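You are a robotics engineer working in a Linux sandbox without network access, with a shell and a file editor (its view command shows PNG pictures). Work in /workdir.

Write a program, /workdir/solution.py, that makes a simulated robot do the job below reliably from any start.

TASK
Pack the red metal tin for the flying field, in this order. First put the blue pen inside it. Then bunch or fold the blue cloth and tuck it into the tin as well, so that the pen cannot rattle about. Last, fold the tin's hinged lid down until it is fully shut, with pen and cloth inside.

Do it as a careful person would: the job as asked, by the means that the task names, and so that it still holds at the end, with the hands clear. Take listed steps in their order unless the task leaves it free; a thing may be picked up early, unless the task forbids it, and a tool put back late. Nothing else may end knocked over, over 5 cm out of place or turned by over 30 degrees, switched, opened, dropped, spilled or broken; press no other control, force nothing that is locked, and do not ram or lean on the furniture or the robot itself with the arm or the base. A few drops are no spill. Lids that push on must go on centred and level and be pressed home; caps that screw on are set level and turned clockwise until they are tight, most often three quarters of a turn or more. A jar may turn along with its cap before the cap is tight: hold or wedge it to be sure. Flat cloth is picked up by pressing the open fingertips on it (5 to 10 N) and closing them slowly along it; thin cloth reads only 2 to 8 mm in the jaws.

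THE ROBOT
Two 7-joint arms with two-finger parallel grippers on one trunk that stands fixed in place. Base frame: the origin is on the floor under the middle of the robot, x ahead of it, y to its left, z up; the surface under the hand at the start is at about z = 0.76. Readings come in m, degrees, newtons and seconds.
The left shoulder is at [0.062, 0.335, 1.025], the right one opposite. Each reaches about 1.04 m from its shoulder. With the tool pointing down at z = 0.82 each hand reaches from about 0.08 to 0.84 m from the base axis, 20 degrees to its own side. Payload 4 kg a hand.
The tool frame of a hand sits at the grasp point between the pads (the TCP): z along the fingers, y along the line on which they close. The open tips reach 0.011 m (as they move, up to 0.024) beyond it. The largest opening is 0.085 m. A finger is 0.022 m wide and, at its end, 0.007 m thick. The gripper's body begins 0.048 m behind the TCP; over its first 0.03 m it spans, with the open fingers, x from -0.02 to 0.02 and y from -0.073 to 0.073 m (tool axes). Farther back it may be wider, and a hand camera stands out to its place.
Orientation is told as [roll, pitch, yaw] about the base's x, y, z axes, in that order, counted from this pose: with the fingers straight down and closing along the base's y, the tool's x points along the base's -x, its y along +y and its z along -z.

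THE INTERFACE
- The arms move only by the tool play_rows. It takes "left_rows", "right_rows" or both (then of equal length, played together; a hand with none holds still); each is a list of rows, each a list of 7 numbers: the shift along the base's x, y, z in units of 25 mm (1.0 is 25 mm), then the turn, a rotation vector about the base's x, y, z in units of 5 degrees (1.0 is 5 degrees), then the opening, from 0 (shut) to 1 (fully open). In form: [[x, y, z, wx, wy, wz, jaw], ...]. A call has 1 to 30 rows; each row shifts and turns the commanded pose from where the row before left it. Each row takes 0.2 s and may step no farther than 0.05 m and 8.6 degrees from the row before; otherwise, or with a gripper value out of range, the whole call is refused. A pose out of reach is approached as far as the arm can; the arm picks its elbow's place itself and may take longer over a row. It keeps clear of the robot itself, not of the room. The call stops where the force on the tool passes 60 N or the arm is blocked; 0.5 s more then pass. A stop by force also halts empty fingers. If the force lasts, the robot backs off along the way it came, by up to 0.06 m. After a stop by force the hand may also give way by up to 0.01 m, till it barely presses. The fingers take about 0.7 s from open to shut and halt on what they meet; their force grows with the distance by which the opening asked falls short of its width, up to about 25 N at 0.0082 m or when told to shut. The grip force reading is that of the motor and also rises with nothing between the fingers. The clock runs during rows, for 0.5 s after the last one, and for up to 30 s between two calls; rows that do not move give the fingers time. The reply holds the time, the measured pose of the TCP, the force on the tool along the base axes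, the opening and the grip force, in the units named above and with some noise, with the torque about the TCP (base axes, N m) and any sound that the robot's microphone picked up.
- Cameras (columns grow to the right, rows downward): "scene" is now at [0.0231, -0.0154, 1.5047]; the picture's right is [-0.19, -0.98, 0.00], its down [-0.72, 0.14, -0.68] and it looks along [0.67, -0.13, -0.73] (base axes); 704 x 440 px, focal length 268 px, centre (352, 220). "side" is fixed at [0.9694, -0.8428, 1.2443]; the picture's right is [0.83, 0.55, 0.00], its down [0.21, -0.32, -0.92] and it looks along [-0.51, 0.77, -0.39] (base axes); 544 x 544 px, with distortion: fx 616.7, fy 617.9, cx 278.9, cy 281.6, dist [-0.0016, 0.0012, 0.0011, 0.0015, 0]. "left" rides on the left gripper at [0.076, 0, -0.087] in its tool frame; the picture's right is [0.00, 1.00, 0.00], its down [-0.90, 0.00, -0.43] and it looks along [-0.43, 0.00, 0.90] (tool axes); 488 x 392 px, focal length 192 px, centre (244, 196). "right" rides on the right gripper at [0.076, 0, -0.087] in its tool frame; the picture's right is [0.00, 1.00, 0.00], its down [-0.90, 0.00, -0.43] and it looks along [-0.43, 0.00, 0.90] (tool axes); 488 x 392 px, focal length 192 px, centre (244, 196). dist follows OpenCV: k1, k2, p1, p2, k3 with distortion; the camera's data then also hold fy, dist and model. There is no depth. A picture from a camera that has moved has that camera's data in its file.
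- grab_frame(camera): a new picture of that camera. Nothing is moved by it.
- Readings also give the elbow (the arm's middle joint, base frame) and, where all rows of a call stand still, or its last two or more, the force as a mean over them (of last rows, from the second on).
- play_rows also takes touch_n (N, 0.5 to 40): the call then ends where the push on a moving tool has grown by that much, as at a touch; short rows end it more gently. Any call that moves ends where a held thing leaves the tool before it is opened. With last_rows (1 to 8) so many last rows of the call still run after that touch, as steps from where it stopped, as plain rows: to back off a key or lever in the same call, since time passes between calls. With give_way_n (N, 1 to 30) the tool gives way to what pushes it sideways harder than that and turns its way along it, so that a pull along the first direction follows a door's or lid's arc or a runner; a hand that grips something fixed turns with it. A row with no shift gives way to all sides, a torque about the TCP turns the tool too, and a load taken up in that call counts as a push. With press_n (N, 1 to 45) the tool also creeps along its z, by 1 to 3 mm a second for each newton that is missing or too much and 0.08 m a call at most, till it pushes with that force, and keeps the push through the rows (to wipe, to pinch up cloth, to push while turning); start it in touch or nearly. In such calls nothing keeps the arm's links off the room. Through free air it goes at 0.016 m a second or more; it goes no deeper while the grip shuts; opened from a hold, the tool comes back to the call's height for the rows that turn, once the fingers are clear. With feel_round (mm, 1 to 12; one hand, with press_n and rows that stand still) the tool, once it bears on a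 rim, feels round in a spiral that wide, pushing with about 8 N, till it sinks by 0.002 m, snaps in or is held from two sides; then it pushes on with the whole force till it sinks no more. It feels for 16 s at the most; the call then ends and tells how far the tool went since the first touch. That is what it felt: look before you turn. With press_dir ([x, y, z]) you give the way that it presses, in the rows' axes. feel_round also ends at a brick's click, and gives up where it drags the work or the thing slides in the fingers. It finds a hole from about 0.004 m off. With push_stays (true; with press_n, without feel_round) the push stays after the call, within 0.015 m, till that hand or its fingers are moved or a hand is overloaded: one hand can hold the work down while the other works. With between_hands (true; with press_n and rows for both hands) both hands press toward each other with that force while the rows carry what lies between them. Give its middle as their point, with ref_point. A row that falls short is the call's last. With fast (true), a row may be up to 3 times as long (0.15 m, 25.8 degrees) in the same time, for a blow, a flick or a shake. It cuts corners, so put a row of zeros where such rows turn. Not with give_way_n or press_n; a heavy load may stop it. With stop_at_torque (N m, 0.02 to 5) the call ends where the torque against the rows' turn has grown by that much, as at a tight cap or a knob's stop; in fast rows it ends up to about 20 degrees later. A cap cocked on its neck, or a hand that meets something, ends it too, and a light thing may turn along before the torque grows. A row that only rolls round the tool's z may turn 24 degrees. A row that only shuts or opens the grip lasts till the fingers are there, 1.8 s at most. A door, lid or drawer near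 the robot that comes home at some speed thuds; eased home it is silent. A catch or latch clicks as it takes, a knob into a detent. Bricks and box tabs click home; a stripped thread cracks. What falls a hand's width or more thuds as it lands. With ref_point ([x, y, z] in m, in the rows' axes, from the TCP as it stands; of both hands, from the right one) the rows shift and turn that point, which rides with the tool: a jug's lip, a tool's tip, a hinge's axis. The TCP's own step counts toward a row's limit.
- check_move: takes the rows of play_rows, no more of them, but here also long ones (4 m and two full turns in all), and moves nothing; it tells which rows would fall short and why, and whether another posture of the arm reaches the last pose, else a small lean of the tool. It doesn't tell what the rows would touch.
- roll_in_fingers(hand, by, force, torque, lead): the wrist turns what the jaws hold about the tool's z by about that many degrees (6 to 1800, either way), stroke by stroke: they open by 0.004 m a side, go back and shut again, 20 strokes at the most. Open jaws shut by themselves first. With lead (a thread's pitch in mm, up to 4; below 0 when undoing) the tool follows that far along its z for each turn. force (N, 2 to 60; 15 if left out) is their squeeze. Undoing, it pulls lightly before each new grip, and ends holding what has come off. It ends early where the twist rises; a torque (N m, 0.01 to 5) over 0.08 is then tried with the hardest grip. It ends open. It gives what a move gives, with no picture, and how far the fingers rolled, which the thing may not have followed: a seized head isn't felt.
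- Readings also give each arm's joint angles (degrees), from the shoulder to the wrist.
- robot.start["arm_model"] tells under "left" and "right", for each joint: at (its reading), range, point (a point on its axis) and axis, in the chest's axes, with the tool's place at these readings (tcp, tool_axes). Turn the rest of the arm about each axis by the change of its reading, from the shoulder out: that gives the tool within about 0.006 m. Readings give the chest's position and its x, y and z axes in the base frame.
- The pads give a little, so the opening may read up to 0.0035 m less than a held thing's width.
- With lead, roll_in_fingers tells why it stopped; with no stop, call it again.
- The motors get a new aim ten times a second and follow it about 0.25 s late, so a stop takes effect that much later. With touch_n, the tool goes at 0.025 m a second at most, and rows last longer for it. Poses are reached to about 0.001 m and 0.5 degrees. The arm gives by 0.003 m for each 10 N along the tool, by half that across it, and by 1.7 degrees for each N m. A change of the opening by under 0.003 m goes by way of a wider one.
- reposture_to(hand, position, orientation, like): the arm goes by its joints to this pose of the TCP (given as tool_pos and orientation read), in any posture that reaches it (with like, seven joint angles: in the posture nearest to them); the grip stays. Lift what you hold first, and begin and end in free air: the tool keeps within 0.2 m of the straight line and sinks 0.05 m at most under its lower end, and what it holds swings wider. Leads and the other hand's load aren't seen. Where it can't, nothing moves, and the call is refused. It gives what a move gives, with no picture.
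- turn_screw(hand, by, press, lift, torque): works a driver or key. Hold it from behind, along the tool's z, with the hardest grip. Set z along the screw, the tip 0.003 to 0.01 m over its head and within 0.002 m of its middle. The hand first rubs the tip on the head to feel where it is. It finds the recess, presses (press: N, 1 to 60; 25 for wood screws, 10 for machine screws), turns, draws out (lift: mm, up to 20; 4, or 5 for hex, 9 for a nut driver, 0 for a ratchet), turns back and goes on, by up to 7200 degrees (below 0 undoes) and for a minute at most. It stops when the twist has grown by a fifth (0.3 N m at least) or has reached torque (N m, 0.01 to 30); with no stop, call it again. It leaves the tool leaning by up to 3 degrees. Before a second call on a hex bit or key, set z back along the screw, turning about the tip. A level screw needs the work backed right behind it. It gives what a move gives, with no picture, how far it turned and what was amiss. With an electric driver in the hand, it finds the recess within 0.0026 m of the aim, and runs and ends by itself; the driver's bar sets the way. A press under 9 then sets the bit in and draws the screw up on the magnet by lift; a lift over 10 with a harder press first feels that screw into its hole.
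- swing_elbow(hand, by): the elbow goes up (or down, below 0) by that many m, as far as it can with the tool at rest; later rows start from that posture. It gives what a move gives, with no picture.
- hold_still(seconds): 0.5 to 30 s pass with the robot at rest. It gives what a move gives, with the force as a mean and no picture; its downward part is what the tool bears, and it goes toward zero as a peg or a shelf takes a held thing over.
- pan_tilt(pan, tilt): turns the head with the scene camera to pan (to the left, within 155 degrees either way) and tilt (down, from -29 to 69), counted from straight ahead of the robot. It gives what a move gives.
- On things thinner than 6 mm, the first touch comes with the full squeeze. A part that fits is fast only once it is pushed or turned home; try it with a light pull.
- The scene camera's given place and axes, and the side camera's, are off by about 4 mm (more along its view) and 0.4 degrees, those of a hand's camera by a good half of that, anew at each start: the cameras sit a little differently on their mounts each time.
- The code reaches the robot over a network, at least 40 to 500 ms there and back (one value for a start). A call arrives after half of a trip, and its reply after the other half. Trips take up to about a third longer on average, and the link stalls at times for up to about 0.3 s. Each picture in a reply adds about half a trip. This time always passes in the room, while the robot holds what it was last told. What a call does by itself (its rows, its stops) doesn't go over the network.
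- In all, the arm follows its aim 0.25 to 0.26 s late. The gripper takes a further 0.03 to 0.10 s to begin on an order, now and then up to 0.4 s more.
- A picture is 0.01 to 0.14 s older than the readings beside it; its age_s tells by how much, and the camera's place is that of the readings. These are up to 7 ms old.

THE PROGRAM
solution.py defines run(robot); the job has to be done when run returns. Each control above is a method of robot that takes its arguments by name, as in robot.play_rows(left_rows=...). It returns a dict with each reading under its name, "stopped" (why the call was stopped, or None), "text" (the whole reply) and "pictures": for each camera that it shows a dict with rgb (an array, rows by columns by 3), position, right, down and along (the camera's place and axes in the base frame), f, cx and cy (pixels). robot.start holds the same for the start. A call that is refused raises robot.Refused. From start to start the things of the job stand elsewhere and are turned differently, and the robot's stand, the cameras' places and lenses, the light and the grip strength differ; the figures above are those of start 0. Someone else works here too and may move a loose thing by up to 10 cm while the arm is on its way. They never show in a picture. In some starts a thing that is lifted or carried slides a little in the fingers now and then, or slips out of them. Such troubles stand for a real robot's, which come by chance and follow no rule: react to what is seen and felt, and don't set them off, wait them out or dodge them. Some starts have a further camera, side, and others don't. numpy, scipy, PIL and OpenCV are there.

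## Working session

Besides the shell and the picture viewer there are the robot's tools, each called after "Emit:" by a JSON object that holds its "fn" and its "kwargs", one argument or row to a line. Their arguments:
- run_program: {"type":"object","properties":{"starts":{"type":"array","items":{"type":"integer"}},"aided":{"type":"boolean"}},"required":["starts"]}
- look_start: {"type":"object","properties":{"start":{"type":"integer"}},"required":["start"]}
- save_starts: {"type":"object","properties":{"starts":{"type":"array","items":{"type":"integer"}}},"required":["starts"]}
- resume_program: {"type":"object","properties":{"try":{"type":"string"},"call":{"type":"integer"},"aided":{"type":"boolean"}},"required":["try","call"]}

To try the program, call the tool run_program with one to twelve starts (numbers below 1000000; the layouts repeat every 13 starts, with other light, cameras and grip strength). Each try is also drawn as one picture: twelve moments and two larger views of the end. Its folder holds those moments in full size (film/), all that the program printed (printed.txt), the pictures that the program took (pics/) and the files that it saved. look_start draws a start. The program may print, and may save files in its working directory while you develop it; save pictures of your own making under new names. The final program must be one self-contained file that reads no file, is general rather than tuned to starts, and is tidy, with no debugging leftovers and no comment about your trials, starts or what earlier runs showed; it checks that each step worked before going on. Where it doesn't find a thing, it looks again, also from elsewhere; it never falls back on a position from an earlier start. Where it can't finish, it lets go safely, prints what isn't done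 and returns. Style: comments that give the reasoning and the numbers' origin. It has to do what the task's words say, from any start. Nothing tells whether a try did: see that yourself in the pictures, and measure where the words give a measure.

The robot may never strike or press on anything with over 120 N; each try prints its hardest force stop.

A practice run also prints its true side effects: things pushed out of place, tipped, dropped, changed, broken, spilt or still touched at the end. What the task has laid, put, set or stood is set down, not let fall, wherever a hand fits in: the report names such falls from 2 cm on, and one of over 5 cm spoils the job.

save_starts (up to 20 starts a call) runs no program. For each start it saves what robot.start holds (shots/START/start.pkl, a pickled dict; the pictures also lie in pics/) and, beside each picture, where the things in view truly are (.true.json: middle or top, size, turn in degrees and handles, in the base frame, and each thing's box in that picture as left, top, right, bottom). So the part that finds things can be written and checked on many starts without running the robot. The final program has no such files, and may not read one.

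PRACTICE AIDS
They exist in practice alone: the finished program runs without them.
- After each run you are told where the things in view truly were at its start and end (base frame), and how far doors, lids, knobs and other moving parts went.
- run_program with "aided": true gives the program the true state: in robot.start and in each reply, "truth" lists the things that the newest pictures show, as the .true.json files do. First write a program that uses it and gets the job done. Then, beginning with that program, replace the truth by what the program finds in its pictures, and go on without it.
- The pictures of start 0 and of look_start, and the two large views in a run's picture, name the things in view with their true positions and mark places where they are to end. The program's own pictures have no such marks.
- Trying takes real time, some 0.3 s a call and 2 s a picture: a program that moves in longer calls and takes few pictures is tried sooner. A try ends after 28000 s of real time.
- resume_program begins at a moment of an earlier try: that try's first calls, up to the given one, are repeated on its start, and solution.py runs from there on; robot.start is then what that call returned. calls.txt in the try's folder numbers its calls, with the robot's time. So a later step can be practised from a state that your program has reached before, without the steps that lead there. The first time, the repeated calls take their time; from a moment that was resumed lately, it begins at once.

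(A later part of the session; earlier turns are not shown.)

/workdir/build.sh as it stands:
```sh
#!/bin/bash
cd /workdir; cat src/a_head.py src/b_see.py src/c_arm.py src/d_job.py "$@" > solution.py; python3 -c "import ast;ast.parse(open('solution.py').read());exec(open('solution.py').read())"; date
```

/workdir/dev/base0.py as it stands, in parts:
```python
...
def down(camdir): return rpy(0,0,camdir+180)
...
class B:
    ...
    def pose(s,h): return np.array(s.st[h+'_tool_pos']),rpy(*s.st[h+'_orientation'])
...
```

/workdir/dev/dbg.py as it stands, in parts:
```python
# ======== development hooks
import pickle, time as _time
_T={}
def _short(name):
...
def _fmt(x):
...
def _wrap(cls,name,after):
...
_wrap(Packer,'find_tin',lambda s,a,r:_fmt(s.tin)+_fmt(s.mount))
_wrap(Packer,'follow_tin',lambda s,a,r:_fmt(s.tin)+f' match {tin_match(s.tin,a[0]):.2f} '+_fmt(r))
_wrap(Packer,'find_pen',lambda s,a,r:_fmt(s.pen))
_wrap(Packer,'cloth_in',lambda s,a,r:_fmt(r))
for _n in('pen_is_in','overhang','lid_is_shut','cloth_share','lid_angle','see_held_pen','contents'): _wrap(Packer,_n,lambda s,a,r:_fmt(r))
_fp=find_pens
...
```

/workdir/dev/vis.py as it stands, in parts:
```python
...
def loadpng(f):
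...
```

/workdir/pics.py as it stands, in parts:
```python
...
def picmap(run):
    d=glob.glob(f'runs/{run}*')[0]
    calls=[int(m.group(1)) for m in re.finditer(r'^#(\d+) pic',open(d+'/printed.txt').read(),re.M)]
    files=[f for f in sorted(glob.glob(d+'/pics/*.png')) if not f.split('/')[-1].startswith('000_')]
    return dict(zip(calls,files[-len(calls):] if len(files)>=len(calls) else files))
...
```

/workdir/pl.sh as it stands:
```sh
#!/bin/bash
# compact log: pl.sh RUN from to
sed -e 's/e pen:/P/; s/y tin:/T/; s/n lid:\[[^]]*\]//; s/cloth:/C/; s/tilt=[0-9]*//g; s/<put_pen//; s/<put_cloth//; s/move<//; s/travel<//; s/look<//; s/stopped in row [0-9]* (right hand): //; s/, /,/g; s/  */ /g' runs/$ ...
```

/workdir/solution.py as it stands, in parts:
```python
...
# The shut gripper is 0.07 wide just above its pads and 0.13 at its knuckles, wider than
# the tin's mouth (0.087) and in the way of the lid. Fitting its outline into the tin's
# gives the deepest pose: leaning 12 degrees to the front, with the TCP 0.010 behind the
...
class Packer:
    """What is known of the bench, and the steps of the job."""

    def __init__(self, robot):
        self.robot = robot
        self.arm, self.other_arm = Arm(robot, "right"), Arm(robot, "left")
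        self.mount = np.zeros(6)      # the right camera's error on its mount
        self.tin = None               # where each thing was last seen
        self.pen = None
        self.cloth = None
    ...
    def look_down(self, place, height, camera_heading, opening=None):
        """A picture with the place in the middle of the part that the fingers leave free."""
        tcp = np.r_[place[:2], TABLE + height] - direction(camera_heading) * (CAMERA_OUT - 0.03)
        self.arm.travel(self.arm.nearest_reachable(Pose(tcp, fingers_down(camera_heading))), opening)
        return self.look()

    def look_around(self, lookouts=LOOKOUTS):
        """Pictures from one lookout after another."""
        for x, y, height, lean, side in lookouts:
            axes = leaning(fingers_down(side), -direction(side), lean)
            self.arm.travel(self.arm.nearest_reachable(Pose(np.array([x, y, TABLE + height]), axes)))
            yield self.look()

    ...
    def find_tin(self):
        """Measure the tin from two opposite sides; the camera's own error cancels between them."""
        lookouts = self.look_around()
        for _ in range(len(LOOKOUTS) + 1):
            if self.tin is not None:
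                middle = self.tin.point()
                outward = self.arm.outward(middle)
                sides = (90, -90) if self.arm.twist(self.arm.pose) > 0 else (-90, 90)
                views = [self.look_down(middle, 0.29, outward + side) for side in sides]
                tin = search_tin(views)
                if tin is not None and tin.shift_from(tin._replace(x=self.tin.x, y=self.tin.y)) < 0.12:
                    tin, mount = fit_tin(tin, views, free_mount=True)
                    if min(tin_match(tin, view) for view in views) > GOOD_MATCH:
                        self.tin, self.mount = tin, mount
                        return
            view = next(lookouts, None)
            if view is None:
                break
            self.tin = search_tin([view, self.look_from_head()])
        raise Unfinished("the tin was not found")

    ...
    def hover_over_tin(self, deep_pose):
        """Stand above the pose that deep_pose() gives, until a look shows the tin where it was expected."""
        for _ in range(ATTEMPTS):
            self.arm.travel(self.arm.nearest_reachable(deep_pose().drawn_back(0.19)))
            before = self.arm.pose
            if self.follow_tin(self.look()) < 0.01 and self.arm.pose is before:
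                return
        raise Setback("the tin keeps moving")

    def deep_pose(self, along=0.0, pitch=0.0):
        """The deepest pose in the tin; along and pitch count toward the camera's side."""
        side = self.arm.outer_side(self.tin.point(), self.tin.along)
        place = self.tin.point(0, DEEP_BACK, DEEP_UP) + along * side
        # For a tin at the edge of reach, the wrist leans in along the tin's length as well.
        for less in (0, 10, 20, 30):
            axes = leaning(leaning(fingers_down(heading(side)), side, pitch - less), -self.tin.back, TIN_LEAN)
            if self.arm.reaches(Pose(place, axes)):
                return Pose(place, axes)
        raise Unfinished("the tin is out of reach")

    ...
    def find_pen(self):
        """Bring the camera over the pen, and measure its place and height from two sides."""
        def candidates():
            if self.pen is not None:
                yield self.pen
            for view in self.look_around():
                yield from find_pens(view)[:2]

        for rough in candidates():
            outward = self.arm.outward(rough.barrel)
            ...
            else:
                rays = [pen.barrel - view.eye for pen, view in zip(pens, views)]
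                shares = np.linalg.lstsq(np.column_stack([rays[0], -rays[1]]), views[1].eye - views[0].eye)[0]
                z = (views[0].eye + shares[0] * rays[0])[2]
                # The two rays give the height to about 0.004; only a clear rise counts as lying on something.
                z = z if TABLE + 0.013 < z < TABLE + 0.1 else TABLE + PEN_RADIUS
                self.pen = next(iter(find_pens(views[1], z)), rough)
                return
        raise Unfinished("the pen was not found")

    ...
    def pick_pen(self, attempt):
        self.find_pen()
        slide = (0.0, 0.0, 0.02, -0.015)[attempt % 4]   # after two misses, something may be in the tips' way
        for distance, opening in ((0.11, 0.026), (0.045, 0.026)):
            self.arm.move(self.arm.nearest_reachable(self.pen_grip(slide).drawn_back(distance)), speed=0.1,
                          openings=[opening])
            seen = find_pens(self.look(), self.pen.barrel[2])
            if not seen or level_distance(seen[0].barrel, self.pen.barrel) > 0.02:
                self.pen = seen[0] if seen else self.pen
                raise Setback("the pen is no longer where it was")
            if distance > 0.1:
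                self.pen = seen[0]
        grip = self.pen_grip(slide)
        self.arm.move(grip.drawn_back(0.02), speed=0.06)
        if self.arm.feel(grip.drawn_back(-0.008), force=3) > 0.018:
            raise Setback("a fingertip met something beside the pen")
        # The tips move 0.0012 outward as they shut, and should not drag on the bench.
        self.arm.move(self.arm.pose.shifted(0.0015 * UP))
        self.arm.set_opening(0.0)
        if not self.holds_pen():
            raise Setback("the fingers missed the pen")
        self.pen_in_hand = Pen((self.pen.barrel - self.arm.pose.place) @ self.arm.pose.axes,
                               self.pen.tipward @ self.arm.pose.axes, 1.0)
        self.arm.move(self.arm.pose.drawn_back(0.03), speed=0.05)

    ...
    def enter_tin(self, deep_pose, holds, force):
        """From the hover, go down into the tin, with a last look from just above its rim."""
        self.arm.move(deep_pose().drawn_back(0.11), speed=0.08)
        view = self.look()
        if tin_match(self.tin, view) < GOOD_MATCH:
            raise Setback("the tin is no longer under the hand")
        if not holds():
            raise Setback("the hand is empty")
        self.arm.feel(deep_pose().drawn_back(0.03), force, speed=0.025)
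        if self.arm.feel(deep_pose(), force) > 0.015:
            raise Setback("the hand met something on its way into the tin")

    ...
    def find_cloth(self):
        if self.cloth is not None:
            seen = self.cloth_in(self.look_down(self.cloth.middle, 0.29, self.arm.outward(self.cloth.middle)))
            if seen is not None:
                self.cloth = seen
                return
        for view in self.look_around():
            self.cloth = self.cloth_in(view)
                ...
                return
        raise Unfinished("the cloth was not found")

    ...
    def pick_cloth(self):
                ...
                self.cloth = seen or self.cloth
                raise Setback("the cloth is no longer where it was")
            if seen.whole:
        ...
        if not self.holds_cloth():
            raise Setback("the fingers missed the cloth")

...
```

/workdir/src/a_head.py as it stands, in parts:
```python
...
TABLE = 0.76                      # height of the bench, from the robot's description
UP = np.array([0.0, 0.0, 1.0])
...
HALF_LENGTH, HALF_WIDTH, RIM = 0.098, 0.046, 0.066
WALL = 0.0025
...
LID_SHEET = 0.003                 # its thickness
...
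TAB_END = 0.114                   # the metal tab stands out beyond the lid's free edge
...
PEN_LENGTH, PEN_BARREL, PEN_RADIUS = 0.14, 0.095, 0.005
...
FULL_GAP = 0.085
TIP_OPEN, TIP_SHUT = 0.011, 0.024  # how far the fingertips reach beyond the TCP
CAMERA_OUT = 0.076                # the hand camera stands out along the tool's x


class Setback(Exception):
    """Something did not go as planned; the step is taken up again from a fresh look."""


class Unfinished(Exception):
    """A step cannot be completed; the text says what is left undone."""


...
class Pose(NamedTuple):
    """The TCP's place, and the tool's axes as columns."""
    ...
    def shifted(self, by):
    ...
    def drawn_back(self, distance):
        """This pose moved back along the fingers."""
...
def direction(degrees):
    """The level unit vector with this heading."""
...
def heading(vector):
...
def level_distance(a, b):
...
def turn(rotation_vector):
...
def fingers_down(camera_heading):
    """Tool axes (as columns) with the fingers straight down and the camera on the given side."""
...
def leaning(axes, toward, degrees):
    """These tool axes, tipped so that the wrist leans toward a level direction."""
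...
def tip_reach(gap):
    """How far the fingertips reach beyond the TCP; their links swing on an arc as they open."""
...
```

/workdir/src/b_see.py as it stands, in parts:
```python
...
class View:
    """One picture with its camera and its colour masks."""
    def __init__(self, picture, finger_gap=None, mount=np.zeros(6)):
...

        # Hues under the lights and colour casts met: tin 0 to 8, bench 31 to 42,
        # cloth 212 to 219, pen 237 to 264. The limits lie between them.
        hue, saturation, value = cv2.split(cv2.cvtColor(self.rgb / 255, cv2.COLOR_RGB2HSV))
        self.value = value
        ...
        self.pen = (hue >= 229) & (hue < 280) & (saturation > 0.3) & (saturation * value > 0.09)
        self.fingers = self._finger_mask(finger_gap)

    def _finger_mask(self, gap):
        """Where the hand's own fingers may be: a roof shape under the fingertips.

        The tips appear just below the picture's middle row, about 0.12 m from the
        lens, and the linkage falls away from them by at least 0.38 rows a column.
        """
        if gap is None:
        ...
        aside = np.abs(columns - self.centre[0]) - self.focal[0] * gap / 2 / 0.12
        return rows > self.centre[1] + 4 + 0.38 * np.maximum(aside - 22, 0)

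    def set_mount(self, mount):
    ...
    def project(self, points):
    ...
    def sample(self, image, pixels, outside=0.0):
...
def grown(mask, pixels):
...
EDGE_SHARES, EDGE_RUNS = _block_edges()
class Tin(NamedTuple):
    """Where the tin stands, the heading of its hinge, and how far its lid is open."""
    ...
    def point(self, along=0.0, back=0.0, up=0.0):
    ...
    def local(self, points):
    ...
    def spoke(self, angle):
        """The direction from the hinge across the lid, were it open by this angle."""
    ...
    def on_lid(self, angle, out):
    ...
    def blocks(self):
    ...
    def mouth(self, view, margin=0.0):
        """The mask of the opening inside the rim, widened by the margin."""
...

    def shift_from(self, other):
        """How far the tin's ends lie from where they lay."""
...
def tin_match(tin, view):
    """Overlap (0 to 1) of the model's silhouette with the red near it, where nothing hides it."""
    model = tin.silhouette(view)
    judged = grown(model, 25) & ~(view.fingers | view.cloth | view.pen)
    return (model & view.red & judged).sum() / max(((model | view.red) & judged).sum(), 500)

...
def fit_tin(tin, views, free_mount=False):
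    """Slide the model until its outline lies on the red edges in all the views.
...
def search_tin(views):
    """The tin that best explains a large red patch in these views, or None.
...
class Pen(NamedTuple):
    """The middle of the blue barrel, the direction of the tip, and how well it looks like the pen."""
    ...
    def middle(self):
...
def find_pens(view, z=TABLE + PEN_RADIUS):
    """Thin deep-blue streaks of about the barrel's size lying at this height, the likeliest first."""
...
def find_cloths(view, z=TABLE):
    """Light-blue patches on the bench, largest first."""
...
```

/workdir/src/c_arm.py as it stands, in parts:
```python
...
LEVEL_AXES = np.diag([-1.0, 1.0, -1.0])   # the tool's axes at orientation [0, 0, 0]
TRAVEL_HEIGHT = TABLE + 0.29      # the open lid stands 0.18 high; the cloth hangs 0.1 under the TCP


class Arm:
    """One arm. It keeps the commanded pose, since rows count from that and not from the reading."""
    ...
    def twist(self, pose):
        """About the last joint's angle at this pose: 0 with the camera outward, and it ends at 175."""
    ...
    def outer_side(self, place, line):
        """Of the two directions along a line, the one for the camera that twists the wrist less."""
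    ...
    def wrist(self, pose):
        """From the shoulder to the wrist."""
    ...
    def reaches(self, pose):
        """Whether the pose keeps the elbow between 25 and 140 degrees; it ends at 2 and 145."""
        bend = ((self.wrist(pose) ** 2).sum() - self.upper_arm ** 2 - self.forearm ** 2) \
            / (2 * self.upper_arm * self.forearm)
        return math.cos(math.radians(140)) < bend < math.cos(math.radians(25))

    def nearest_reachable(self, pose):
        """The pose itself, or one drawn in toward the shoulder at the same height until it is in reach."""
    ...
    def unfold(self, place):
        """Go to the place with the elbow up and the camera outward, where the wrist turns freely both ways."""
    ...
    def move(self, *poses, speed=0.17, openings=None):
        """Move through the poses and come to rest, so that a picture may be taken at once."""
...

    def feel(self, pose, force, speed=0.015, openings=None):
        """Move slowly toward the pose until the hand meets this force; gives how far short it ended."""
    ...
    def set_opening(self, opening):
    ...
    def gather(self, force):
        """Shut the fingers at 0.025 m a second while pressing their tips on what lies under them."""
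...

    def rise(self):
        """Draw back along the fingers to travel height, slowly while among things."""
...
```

View /workdir/v/a.png

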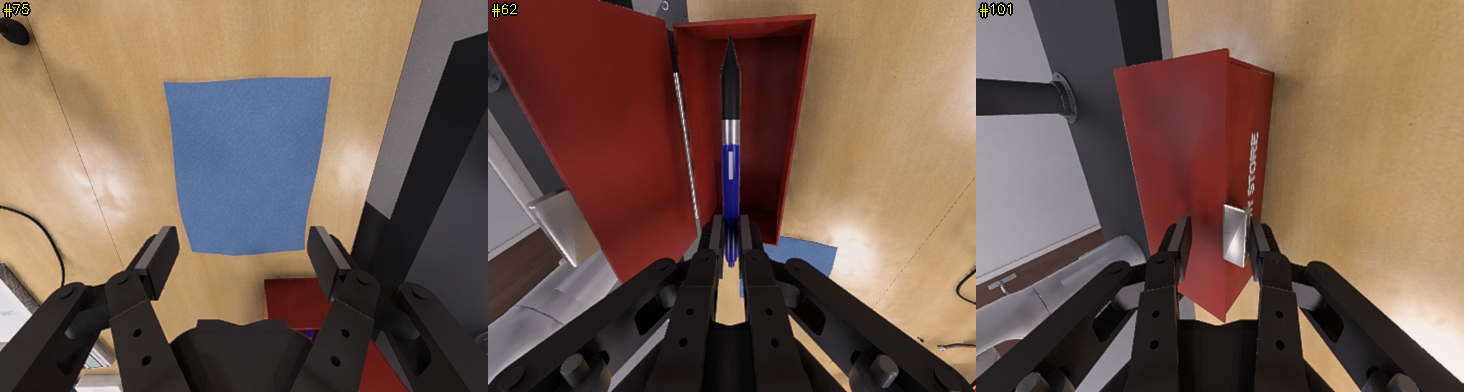

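```bash
cd /workdir && python3 - <<'E'
p='src/b_see.py'; s=open(p).read()
s=s.replace('''        """Where the hand's own fingers may be: a roof shape under the fingertips.

        The tips appear just below the picture's middle row, about 0.12 m from the
        lens, and the linkage falls away from them by at least 0.38 rows a column.
        """''','''        """Where the hand's own fingers may be: a roof shape with a slot between the pads.

        The tips appear just below the picture's middle row, about 0.12 m from the
        lens. The linkage falls away from them by at least 0.38 rows a column, and
        the palm closes the slot 118 rows below the middle.
        """''')
s=s.replace('''        return rows > self.centre[1] + 4 + 0.38 * np.maximum(aside - 22, 0)
''','''        below = rows - self.centre[1]
        return (below > 4 + 0.38 * np.maximum(aside - 22, 0)) & ((aside > -4) | (below > 118))
''')
s=s.replace('''        # Hues under the lights and colour casts met: tin 0 to 8, bench 31 to 42,
        # cloth 212 to 219, pen 237 to 264. The limits lie between them.
''','''        # The hues are: tin 0 to 8, bench 31 to 42, cloth 212 to 219, pen 237 to 264, each
        # range allowing for the cameras' colour casts. The limits lie between them.
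''')
s=s.replace('''        self.fingers = self._finger_mask(finger_gap)
''','''        self.bluish = self.rgb[..., 2] > self.rgb[..., 0]   # enough to tell things from the tin's dark red inside
        self.fingers = self._finger_mask(finger_gap)
''')
s=s.replace('''    judged = grown(model, 25) & ~(view.fingers | view.cloth | view.pen)
''','''    judged = grown(model, 25) & ~(view.fingers | view.cloth | view.pen | (tin.mouth(view) & view.bluish))
''')
s=s.replace('''    def shift_from(self, other):''','''    def obstructs(self, pose, gap, margin=0.004):
        """Whether the hand, come along its fingers to this pose, would touch the tin's rim or lid."""
        body, lid = self.blocks()
        across_lid = [self.on_lid(self.lid, out) + along * self.along
                      for out in np.linspace(0.03, TAB_END, 8) for along in np.linspace(-0.09, 0.09, 19)]
        points = np.vstack([body.points(EDGE_SHARES), lid.points(EDGE_SHARES), across_lid])
        x, y, z = ((points - pose.place) @ pose.axes).T
        half_y = np.minimum(np.interp(-z, HAND_HEIGHTS, HAND_HALF_Y) + gap / 2, HAND_WIDEST)
        return bool(((z < tip_reach(gap) + margin) & (np.abs(y) < half_y + margin)
                     & (x < np.interp(-z, HAND_HEIGHTS, HAND_CAMERA_SIDE) + margin)
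                     & (-x < np.interp(-z, HAND_HEIGHTS, HAND_FAR_SIDE) + margin)).any())

    def shift_from(self, other):''')
open(p,'w').write(s)
p='src/a_head.py'; s=open(p).read()
s=s.replace('''CAMERA_OUT = 0.076                # the hand camera stands out along the tool's x
''','''CAMERA_OUT = 0.076                # the hand camera stands out along the tool's x

# The shut gripper's outline, measured in the side camera's pictures: how far it stands out
# at these heights above the TCP. Opening adds half the gap along y, up to HAND_WIDEST.
HAND_HEIGHTS = (-0.024, 0.0, 0.022, 0.070, 0.085)
HAND_HALF_Y = (0.007, 0.017, 0.036, 0.065, 0.065)
HAND_CAMERA_SIDE = (0.011, 0.011, 0.020, 0.030, 0.095)
HAND_FAR_SIDE = (0.011, 0.011, 0.020, 0.030, 0.060)
HAND_WIDEST = 0.073
''')
open(p,'w').write(s)
E
cat > dev/t2.py <<'E'
import sys,json,pickle,glob
sys.path.insert(0,'/workdir')
exec(''.join(open(f'/workdir/src/{n}.py').read() for n in('a_head','b_see','c_arm','d_job')))
from dev.vis import loadpng
from pics import picmap
m=picmap('008')
tin=Tin(0.332,-0.087,91,102)
for n,gap in((6,.085),(8,.085),(14,.026),(16,.026),(40,.026),(52,.026),(19,.026),(60,.01),(62,.01),(69,.018),(75,.085),(83,.0025),(85,.0025),(91,.018),(101,.039),(108,0),(110,0)):
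    v=View(loadpng(m[n]),gap)
    t=tin if n<100 else Tin(0.329,-0.088,90,0)
    f=fit_tin(t,[v])[0]
    print(n,[(np.round(p.middle,4).tolist(),round(p.likeness,2)) for p in find_pens(v)],[(np.round(c.middle,3).tolist(),round(c.area,4),c.whole) for c in find_cloths(v)],'match %.2f'%tin_match(t,v),np.round(np.array(f)-t,4).tolist(),'%.2f'%tin_match(f,v))
E
python3 dev/t2.py
```

```text
6 [] [([0.359, -0.251, 0.76], np.float64(0.0041), False)] match 0.92 [-0.0031, 0.0009, 0.132, -1.4753] 0.94
8 [] [([0.407, -0.325, 0.76], np.float64(0.0195), False), ([0.793, 0.123, 0.76], np.float64(0.0053), False)] match 0.92 [-0.0004, -0.0019, 0.1715, -1.6096] 0.94
14 [([0.8053, -0.252, 0.765], 0.98)] [] match 0.00 [0.0, 0.0, 0.0, 0.0] 0.00
16 [([0.8052, -0.2522, 0.765], 0.98)] [] match 0.00 [0.0, 0.0, 0.0, 0.0] 0.00
40 [([0.8062, -0.2521, 0.765], 0.98)] [] match 0.00 [0.0, 0.0, 0.0, 0.0] 0.00
52 [([0.8054, -0.252, 0.765], 0.98)] [] match 0.00 [0.0, 0.0, 0.0, 0.0] 0.00
19 [] [([0.341, -0.329, 0.76], np.float64(0.004), True)] match 0.95 [-0.0031, -0.0026, -0.7363, -2.3873] 0.95
60 [([0.3138, -0.3372, 0.765], 0.58)] [] match 0.91 [-0.0025, -0.0031, -0.5992, -2.0402] 0.92
62 [([0.314, -0.2573, 0.765], 0.76), ([0.3126, -0.1772, 0.765], 0.09)] [] match 0.92 [-0.001, -0.0038, -0.631, -1.8433] 0.96
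69 [([0.3056, -0.0935, 0.765], 0.96)] [] match 0.94 [-0.0029, -0.0027, -0.7083, -2.4242] 0.94
75 [] [([0.403, -0.325, 0.76], np.float64(0.0262), False)] match 0.94 [-0.0082, -0.0035, 4.7732, 0.0] 0.94
83 [([0.3233, -0.0538, 0.765], 0.85)] [([0.354, -0.108, 0.76], np.float64(0.0175), False)] match 0.92 [-0.0033, -0.0029, -0.7632, -2.4809] 0.93
85 [([0.278, -0.1078, 0.765], 0.52)] [([0.34, -0.085, 0.76], np.float64(0.0097), False)] match 0.91 [-0.0009, -0.0031, -0.6576, -1.4313] 0.96
91 [] [([0.326, -0.084, 0.76], np.float64(0.006), True)] match 0.91 [-0.0043, -0.0033, -1.077, -2.2999] 0.92
101 [] [] match 0.88 [-0.0014, -0.0007, 0.2588, -1.2926] 0.90
108 [] [([0.794, 0.125, 0.76], np.float64(0.0052), False)] match 0.93 [0.0022, -0.0014, 0.4982, 0.1489] 0.97
110 [] [] match 0.96 [-0.0004, 0.0013, 0.5096, 0.4715] 0.97
```

```bash
cd /workdir && cat > src/d_job.py <<'E'
# ---------------------------------------------------------------- the job

ATTEMPTS = 6
GOOD_MATCH = 0.8                  # a true fit of the tin overlaps its red by 0.83 to 0.98

# The shut gripper is 0.07 wide just above its pads and 0.13 at its knuckles, wider than
# the tin's mouth (0.087) and in the way of the lid. Fitting its outline into the tin's
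# gives the deepest pose: leaning 12 degrees to the front, with the TCP 0.010 behind the
# middle and 0.041 above the bench, which leaves the tips 0.014 above the tin's floor.
TIN_LEAN, DEEP_BACK, DEEP_UP = 12.0, 0.010, 0.041
RELEASE_GAP = 0.018               # frees the pen or the cloth, and still fits through the mouth
PEN_GAP = 0.026                   # 0.008 to spare on each side of the pen, and slim among clutter

# The lid is led by its tab, which lies loosely between the pads. The fingers reach TAB_INSET
# past the tab's end (it stands out 0.018) and meet the lid at LID_SLANT at the most, so that
# the front pad stays under the tab; for the level lid that takes a lean of 35 degrees.
TAB_INSET, TAB_THICKNESS, TAB_PLAY, LID_SLANT = 0.011, 0.004, 0.008, 55.0

# Places to look from, as (x, y, height above the bench, lean toward the shoulder, camera's
# side counted from straight ahead). The first two cover the near and the far half of the
# bench; the others see it from elsewhere.
LOOKOUTS = ((0.38, -0.20, 0.36, 0, 0), (0.58, -0.28, 0.30, 15, 0), (0.40, 0.05, 0.33, 0, 0),
            (0.38, -0.50, 0.33, 0, 0), (0.56, -0.50, 0.30, 15, 0), (0.52, -0.05, 0.30, 20, 20),
            (0.48, -0.35, 0.36, 0, 90), (0.48, -0.10, 0.36, 0, -60))


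class Packer:
    """What is known of the bench, and the steps of the job."""

    def __init__(self, robot):
        self.robot = robot
        self.arm, self.other_arm = Arm(robot, "right"), Arm(robot, "left")
        self.mount = np.zeros(6)      # the right camera's error on its mount
        self.tin = None               # where each thing was last seen
        self.pen = None
        self.cloth = None
        self.other_blue = []          # light-blue things that are not the cloth
        self.pen_in_hand = None       # the pen in the tool's axes
        self.taken_at = None          # the pose in which the last thing was picked up

    def persist(self, step, goal):
        """Repeat a step until it reports that its goal is reached."""
        for attempt in range(ATTEMPTS):
            try:
                if step(attempt):
                    return
            except Setback as setback:
                print(f"Trying again: {setback}.")
        raise Unfinished(f"{ATTEMPTS} attempts did not get {goal}")

    # ------------------------------------------------------------ looking

    def look(self):
        return View(self.robot.grab_frame(camera="right")["pictures"]["right"], self.arm.gap, self.mount)

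    def look_from_head(self):
        return View(self.robot.grab_frame(camera="scene")["pictures"]["scene"])

    def look_down(self, place, camera_heading, height=TRAVEL_HEIGHT):
        """A picture with the place in the middle of the part that the fingers leave free."""
        tcp = np.r_[place[:2], height] - direction(camera_heading) * (CAMERA_OUT - 0.03)
        self.arm.travel(self.arm.nearest_reachable(Pose(tcp, fingers_down(camera_heading))))
        return self.look()

    def look_around(self):
        """Pictures from one lookout after another."""
        for x, y, height, lean, side in LOOKOUTS:
            axes = leaning(fingers_down(side), -direction(side), lean)
            self.arm.travel(self.arm.nearest_reachable(Pose(np.array([x, y, TABLE + height]), axes)))
            yield self.look()

    def prepare(self):
        """Put the left arm aside, take a first look from the head, and measure the tin."""
        self.other_arm.unfold((0.33, 0.60, TABLE + 0.40))
        self.arm.unfold((0.42, -0.42, TABLE + 0.40))
        self.robot.pan_tilt(pan=-10, tilt=55)
        head = self.look_from_head()
        blue = find_cloths(head)
        if blue and blue[0].area > 0.012:   # flat it covers 0.026 m^2, no other blue thing over 0.007
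            self.cloth = blue.pop(0)
        self.other_blue = [patch.middle for patch in blue]
        self.pen = next(iter(find_pens(head)), None)
        self.tin = search_tin([head])
        self.find_tin()

    def find_tin(self):
        """Measure the tin from two opposite sides; the camera's own error cancels between them."""
        lookouts = self.look_around()
        while True:
            if self.tin is not None:
                middle = self.tin.point()
                sides = (90, -90) if self.arm.twist(self.arm.pose) > 0 else (-90, 90)
                views = [self.look_down(middle, self.arm.outward(middle) + side) for side in sides]
                tin = search_tin(views)
                if tin is not None and level_distance(tin.point(), middle) < 0.12:
                    tin, mount = fit_tin(tin, views, free_mount=True)
                    if min(tin_match(tin, view) for view in views) > GOOD_MATCH:
                        self.tin, self.mount = tin, mount
                        return
            view = next(lookouts, None)
            if view is None:
                raise Unfinished("the tin was not found")
            self.tin = search_tin([view, self.look_from_head()])

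    def tin_stayed(self, view):
        """Whether a new picture shows the tin where it was; if not, it is measured anew."""
        fitted = fit_tin(self.tin, [view])[0]
        if tin_match(fitted, view) > GOOD_MATCH and fitted.shift_from(self.tin) < 0.012:
            self.tin = fitted
            return True
        self.find_tin()
        return False

    # ------------------------------------------------------------ poses

    def grip_pose(self, point, line, gap, most_roll=0):
        """The most upright pose with the fingertips at the point and the jaws closing across the line.

        It is in reach and clear of the tin, or None. Leaning along the line keeps both
        tips level, so that is preferred; it stops at 20 degrees on the camera's side,
        where the camera is still 0.07 above the tips.
        """
        outer = self.arm.outer_side(point, line)
        options = itertools.product((1, -1), range(-40, 21, 4), range(-most_roll, most_roll + 1, 4))
        for flip, pitch, roll in sorted(options, key=lambda o: 30 * (o[0] < 0) + abs(o[1]) + 3 * abs(o[2])):
            side = flip * outer
            axes = leaning(leaning(fingers_down(heading(side)), side, pitch), np.cross(UP, side), roll)
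            pose = Pose(point, axes).drawn_back(tip_reach(gap))
            if self.arm.reaches(pose) and not self.tin.obstructs(pose, gap):
                return pose
        return None

    def deep_pose(self, along=0.0, pitch=0.0):
        """The deepest pose in the tin; along and pitch count toward the camera's side."""
        side = self.arm.outer_side(self.tin.point(), self.tin.along)
        place = self.tin.point(0, DEEP_BACK, DEEP_UP) + along * side
        # For a tin at the edge of reach, the wrist leans in along the tin's length as well.
        for less in (0, 10, 20, 30):
            axes = leaning(leaning(fingers_down(heading(side)), side, pitch - less), -self.tin.back, TIN_LEAN)
            if self.arm.reaches(Pose(place, axes)):
                return Pose(place, axes)
        raise Unfinished("the tin is out of reach")

    def hover_over_tin(self, deep_pose):
        """Stand above deep_pose(), just clear of the lid, until the tin is seen under the hand; gives that view."""
        for _ in range(ATTEMPTS):
            self.arm.travel(self.arm.nearest_reachable(deep_pose().drawn_back(0.19)))
            view = self.look()
            if self.tin_stayed(view):
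                return view
        raise Setback("the tin keeps moving")

    def enter_tin(self, deep_pose, holds, force):
        """From the hover, go down into the tin, with a last look from just above its rim."""
        self.arm.move(self.arm.nearest_reachable(deep_pose().drawn_back(0.11)), speed=0.08)
        if tin_match(self.tin, self.look()) < GOOD_MATCH:
            raise Setback("the tin is no longer under the hand")
        if not holds():
            raise Setback("the hand is empty")
        self.arm.feel(deep_pose().drawn_back(0.03), force, speed=0.025)
        if self.arm.feel(deep_pose(), force) > 0.015:
            raise Setback("the hand met something on its way into the tin")

    # ------------------------------------------------------------ the pen

    def find_pen(self):
        """Bring the camera over the pen, and measure its place and height from two sides."""
        def candidates():
            if self.pen is not None:
                yield self.pen
            for view in self.look_around():
                yield from find_pens(view)[:2]

        for rough in candidates():
            outward = self.arm.outward(rough.barrel)
            views, pens = [], []
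            for aside in (0.05, -0.05):
                # Leaning in 15 degrees lets the camera see to the far side of the bench.
                axes = leaning(fingers_down(outward), -direction(outward), 15)
                place = np.r_[rough.barrel[:2], CLEAR_HEIGHT] - 0.1 * direction(outward)
                pose = self.arm.nearest_reachable(Pose(place + aside * direction(outward + 90), axes))
                self.arm.travel(pose)
                view = self.look()
                seen = [pen for pen in find_pens(view) if pen.likeness > 0.3]
                if not seen:
                    break
                views.append(view)
                pens.append(rough := seen[0])
            else:
                rays = [pen.barrel - view.eye for pen, view in zip(pens, views)]
                shares = np.linalg.lstsq(np.column_stack([rays[0], -rays[1]]), views[1].eye - views[0].eye)[0]
                z = (views[0].eye + shares[0] * rays[0])[2]
                # The two rays give the height to about 0.004; only a clear rise counts as lying on something.
                z = z if TABLE + 0.013 < z < TABLE + 0.1 else TABLE + PEN_RADIUS
                self.pen = next(iter(find_pens(views[1], z)), rough)
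                return
        raise Unfinished("the pen was not found")

    def pen_grip(self, slide):
        """The pose that has the barrel between the fingertips, this far from its middle."""
        under = self.pen.barrel + slide * self.pen.tipward - PEN_RADIUS * UP
        pose = self.grip_pose(under, self.pen.tipward, PEN_GAP, most_roll=24)
        if pose is None:
            raise Setback("the hand does not fit to the pen")
        return pose

    def holds_pen(self):
        return self.arm.opening == 0 and 0.005 < self.arm.gap < 0.014   # the barrel reads 0.010

    def pick_pen(self, slide):
        """Grip the barrel, with two more looks on the way down."""
        self.arm.travel(self.arm.nearest_reachable(self.pen_grip(slide).drawn_back(0.11)), PEN_GAP)
        for next_stop in (0.045, 0.02):
            seen = next(iter(find_pens(self.look(), self.pen.barrel[2])), None)
            moved = seen is None or level_distance(seen.barrel, self.pen.barrel) > 0.015
            self.pen = seen or self.pen
            if moved:
                raise Setback("the pen is no longer where it was")
            grip = self.pen_grip(slide)
            if abs(self.arm.twist(grip) - self.arm.twist(self.arm.pose)) > 30:
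                raise Setback("the pen has to be taken from the other side")
            self.arm.move(self.arm.nearest_reachable(grip.drawn_back(next_stop)), speed=0.08)
        if self.arm.feel(grip.drawn_back(-0.008), force=3) > 0.018:
            raise Setback("a fingertip met something beside the pen")
        # The tips move 0.0012 outward as they shut, and should not drag on the bench.
        self.arm.move(self.arm.pose.shifted(0.0015 * UP))
        self.arm.set_opening(0.0)
        if not self.holds_pen():
            self.arm.set_opening(PEN_GAP)
            raise Setback("the fingers missed the pen")
        self.taken_at = place, axes = self.arm.pose
        self.pen_in_hand = Pen((self.pen.barrel - place) @ axes, self.pen.tipward @ axes, 1.0)
        self.arm.move(self.arm.pose.drawn_back(0.03), speed=0.05)

    def see_held_pen(self, view):
        """Note how far the pen has slid in the fingers, from the barrel's end on the camera's side."""
        held, (place, axes) = self.pen_in_hand, self.arm.measured
        outward = held.tipward * math.copysign(1, held.tipward[0])
        steps = np.arange(0.0, PEN_BARREL, 0.001)
        line = place + (held.barrel + steps[:, None] * outward) @ axes.T
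        blue = view.sample(grown(view.pen, 3), view.project(line)) > 0.5
        if blue.any():
            slid = steps[blue].max() - 0.002 - PEN_BARREL / 2   # growing the mask adds 0.002
            self.pen_in_hand = held._replace(barrel=held.barrel + slid * outward)

    def lower_pen(self):
        """Lay the pen along the middle of the tin's floor."""
        def deep_pose():
            # Tip down by 8 degrees, so that the pen's long end is at the floor when it is let go.
            held = self.pen_in_hand
            droop = math.degrees(math.asin(held.tipward[2]))
            return self.deep_pose(-held.middle[0], np.clip(math.copysign(1, held.tipward[0]) * (8 - droop), -20, 20))

        self.see_held_pen(self.hover_over_tin(deep_pose))
        self.enter_tin(deep_pose, self.holds_pen, force=2.5)
        self.arm.set_opening(RELEASE_GAP)

    def pen_is_in(self):
        """Whether the barrel lies on the tin's floor, where it has room for 35 degrees of turn."""
        view = self.hover_over_tin(self.deep_pose)
        for pen in find_pens(view, TABLE + WALL + PEN_RADIUS):
            along, back, _ = np.abs(self.tin.local(pen.barrel))
            if along < HALF_LENGTH - 0.035 and back < HALF_WIDTH and abs(pen.tipward @ self.tin.along) > 0.75:
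                return True
        return False

    def put_pen(self, attempt):
        if not self.holds_pen():
            if self.taken_at is not None and self.pen_is_in():   # it may have slipped in by itself
                return True
            self.find_pen()
            # After two misses, something may be in the fingertips' way.
            self.pick_pen(slide=(0.0, 0.0, 0.02, -0.015)[attempt % 4])
        self.lower_pen()
        return self.pen_is_in()

    # ------------------------------------------------------------ the cloth

    def cloth_in(self, view):
        return next((patch for patch in find_cloths(view)
                     if all(level_distance(patch.middle, other) > 0.06 for other in self.other_blue)), None)

    def find_cloth(self):
        if self.cloth is not None:
            seen = self.cloth_in(self.look_down(self.cloth.middle, self.arm.outward(self.cloth.middle)))
            if seen is not None:
                self.cloth = seen
                return
        for view in self.look_around():
            self.cloth = self.cloth_in(view)
            if self.cloth is not None:
                return
        raise Unfinished("the cloth was not found")

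    def holds_cloth(self):
        return self.arm.opening == 0 and 0.0012 < self.arm.gap

    def cloth_grip(self):
        """Open jaws on the cloth's middle, if possible across its length, to bunch it into a long roll."""
        for askew in (0, 20, -20, 45, -45, 90):
            pose = self.grip_pose(self.cloth.middle, turn(askew * UP) @ self.cloth.lengthwise, FULL_GAP)
            if pose is not None:
                return pose
        raise Setback("the hand does not fit to the cloth")

    def pick_cloth(self):
        self.arm.travel(self.arm.nearest_reachable(self.cloth_grip().drawn_back(0.09)), FULL_GAP)
        seen = self.cloth_in(self.look())
        if seen is None or level_distance(seen.middle, self.cloth.middle) > 0.02:
            self.cloth = seen or self.cloth
            raise Setback("the cloth is no longer where it was")
        press = self.cloth_grip()
        self.arm.move(press.drawn_back(0.02), speed=0.08)
        self.arm.feel(press.drawn_back(-0.006), force=4)
        self.arm.gather(force=7)
        self.taken_at = self.arm.pose
        self.arm.move(self.arm.pose.drawn_back(0.05), speed=0.05)
        if not self.holds_cloth():
            raise Setback("the fingers missed the cloth")

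    def lower_cloth(self):
        self.hover_over_tin(self.deep_pose)
        self.enter_tin(self.deep_pose, self.holds_cloth, force=4)
        self.arm.set_opening(RELEASE_GAP)

    def cloth_share(self, view):
        """How much of the tin's mouth the cloth fills, and the pixels of it that lie outside."""
        mouth = self.tin.mouth(view)
        inside = mouth & view.bluish & ~view.pen
        outside = view.cloth & ~view.fingers & ~self.tin.mouth(view, 0.002) & self.tin.mouth(view, 0.08)
        return inside.sum() / mouth.sum(), outside.sum()

    def put_cloth(self, attempt):
        if not self.holds_cloth():
            self.find_cloth()
            self.pick_cloth()
        self.lower_cloth()
        return self.cloth_share(self.hover_over_tin(self.deep_pose))[0] > 0.2

    # ------------------------------------------------------------ the lid

    def straddle(self, angle, spare=0.0):
        """The pose and opening that have the tab between the pads with the lid at this angle, or None.

        The fingers lean to the front more and more as the lid comes down, as far as the reach allows.
        """
        tin = self.tin
        side = self.arm.outer_side(tin.point(), tin.along)
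        wanted = (90 - LID_SLANT) * (1 - angle / 90)
        for lean in sorted(wanted + np.arange(-45, 46), key=lambda lean: abs(lean - wanted)):
            slant = 90 - lean - angle
            if abs(slant) > LID_SLANT + 0.01:
                continue
            aslant = TAB_INSET * math.tan(math.radians(slant))   # how far the tab runs across the jaws
            opening = abs(aslant) + TAB_THICKNESS / math.cos(math.radians(slant)) + TAB_PLAY + spare
            axes = leaning(fingers_down(heading(side)), -tin.back, lean)
            tab = tin.on_lid(angle, TAB_END) + tin.spoke(angle + 90) * TAB_THICKNESS / 2
            tips = tab + TAB_INSET * axes[:, 2] + aslant / 2 * tin.spoke(180 - lean)
            pose = Pose(tips, axes).drawn_back(tip_reach(opening))
            if self.arm.reaches(pose):
                return pose, opening
        return None

    def swing_lid(self, goal):
        """Lead the lid by its tab to this angle; the last degrees go slowly, to ease it home."""
        arm = self.arm
        first = self.straddle(self.tin.lid, spare=0.022)
        if first is None:
            raise Unfinished("the lid is out of reach")
        arm.travel(arm.nearest_reachable(first[0].drawn_back(0.07)), first[1])
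        if tin_match(self.tin, self.look()) < GOOD_MATCH - 0.1:   # seen edge-on, the lid is a poor match
            raise Setback("the tin is no longer under the hand")
        if arm.feel(first[0], force=2.5, speed=0.025) > 0.005:
            raise Setback("a fingertip met the lid")
        steps = itertools.takewhile(bool, map(self.straddle, np.linspace(self.tin.lid, goal, 35)))
        poses, openings = zip(*steps)
        arm.move(*poses[:-4], speed=0.04, openings=openings[:-4])
        arm.move(*poses[-4:], speed=0.008, openings=openings[-4:])
        arm.set_opening(openings[-1] + 0.02)
        arm.move(arm.nearest_reachable(arm.pose.drawn_back(0.06)), speed=0.06)

    def press_lid(self):
        """Press the lid home near its free edge."""
        top = self.tin.point(0, -0.02, RIM + LID_SHEET)
        side = self.arm.outer_side(top, self.tin.along)
        press = Pose(top, fingers_down(heading(side))).drawn_back(TIP_SHUT)
        self.arm.move(press.drawn_back(0.06), press.drawn_back(0.02), speed=0.08, openings=[0, 0])
        self.arm.feel(press.drawn_back(-0.005), force=4)

    def lid_angle(self):
        """Measure the lid from beyond both ends of the tin, where a gap under it shows as a wedge."""
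        side = heading(self.arm.outer_side(self.tin.point(), self.tin.back))
        views = [self.look_down(self.tin.point(end), side, CLEAR_HEIGHT) for end in (-0.16, 0.16)]
        self.tin = fit_tin(self.tin._replace(lid=0.0), views)[0]
        return self.tin.lid, [tin_match(self.tin, view) for view in views]

    def shut_lid(self, attempt):
        if attempt:
            self.find_tin()
        self.swing_lid(0.0)
        self.press_lid()
        return self.lid_angle()[0] < 3


def run(robot):
    packer = Packer(robot)
    packer.prepare()
    packer.persist(packer.put_pen, "the pen into the tin")
    packer.persist(packer.put_cloth, "the cloth into the tin")
    packer.persist(packer.shut_lid, "the lid shut")
E
python3 - <<'E'
p='/workdir/src/c_arm.py'; s=open(p).read()
s=s.replace('''TRAVEL_HEIGHT = TABLE + 0.29      # the open lid stands 0.18 high; the cloth hangs 0.1 under the TCP
''','''CLEAR_HEIGHT = TABLE + 0.225      # the open lid stands 0.18 high, and the fingertips need 0.024 more
TRAVEL_HEIGHT = TABLE + 0.29      # the cloth hangs 0.1 under the TCP
''')
s=s.replace('''        """Whether the pose keeps the elbow between 25 and 140 degrees; it ends at 2 and 145."""
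        bend = ((self.wrist(pose) ** 2).sum() - self.upper_arm ** 2 - self.forearm ** 2) \\
            / (2 * self.upper_arm * self.forearm)
        return math.cos(math.radians(140)) < bend < math.cos(math.radians(25))
''','''        """Whether the pose keeps the elbow between 25 and 140 degrees (it ends at 2 and 145), and the twist free."""
        bend = ((self.wrist(pose) ** 2).sum() - self.upper_arm ** 2 - self.forearm ** 2) \\
            / (2 * self.upper_arm * self.forearm)
        return math.cos(math.radians(140)) < bend < math.cos(math.radians(25)) and abs(self.twist(pose)) < 150
''')
s=s.replace("def feel(self, pose, force, speed=0.015, openings=None):","def feel(self, pose, force, speed=0.015):")
s=s[:s.index("    def rise(self):")]+'''    def raised(self, pose, height):
        """The pose lifted to at least this height."""
        return self.nearest_reachable(Pose(np.r_[pose.place[:2], max(pose.place[2], height)], pose.axes))

    def withdraw(self):
        """Draw back slowly along the fingers, the way the hand came, until it is well above the tin's rim."""
        lift = (TABLE + 0.17 - self.pose.place[2]) / -self.pose.axes[2, 2]
        if lift > 0.01:
            self.move(self.nearest_reachable(self.pose.drawn_back(lift)), speed=0.08)

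    def travel(self, goal, opening=None):
        """Go up, across and down to the goal, turning the way round that the last joint allows."""
        self.withdraw()
        height = TRAVEL_HEIGHT if self.opening == 0 else CLEAR_HEIGHT   # shut fingers may hold something
        start, end = self.raised(self.pose, height), self.raised(goal, height)
        poses = [start, end, goal]
        if abs(self.twist(end) - self.twist(start)) > 90:
            middle = (start.place + end.place) / 2
            axes = fingers_down(self.outward(middle) + (self.twist(start) + self.twist(end)) / 2)
            poses.insert(1, self.nearest_reachable(Pose(middle, axes)))
        elif level_distance(goal.place, self.pose.place) < 0.02:
            poses = [goal]
        self.move(*poses, openings=[self.opening] * (len(poses) - 1) + [self.opening if opening is None else opening])


'''
open(p,'w').write(s)
p='/workdir/dev/dbg.py'; s=open(p).read()
s=s.replace("import pickle, time as _time\n","""import pickle, time as _time, builtins as _b
def print(*a,**k):
    with open('log.txt','a') as f: _b.print(*a,file=f)
    if a and str(a[0]).startswith(('Trying','Not','Done','cpu')): _b.print(*a)
""")
s=s.replace("_wrap(Packer,'follow_tin',","_wrap(Packer,'tin_stayed',")
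s=s.replace("for _n in('pen_is_in',","_wrap(Packer,'see_held_pen',lambda s,a,r:_fmt(s.pen_in_hand))\nfor _n in('pen_is_in',").replace("'see_held_pen','contents'","'contents'")
open(p,'w').write(s)
E
sed -i 's#printed.txt#log.txt#' pl.sh pics.py; ./build.sh dev/dbg.py
```

```text
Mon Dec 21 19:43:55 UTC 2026
```

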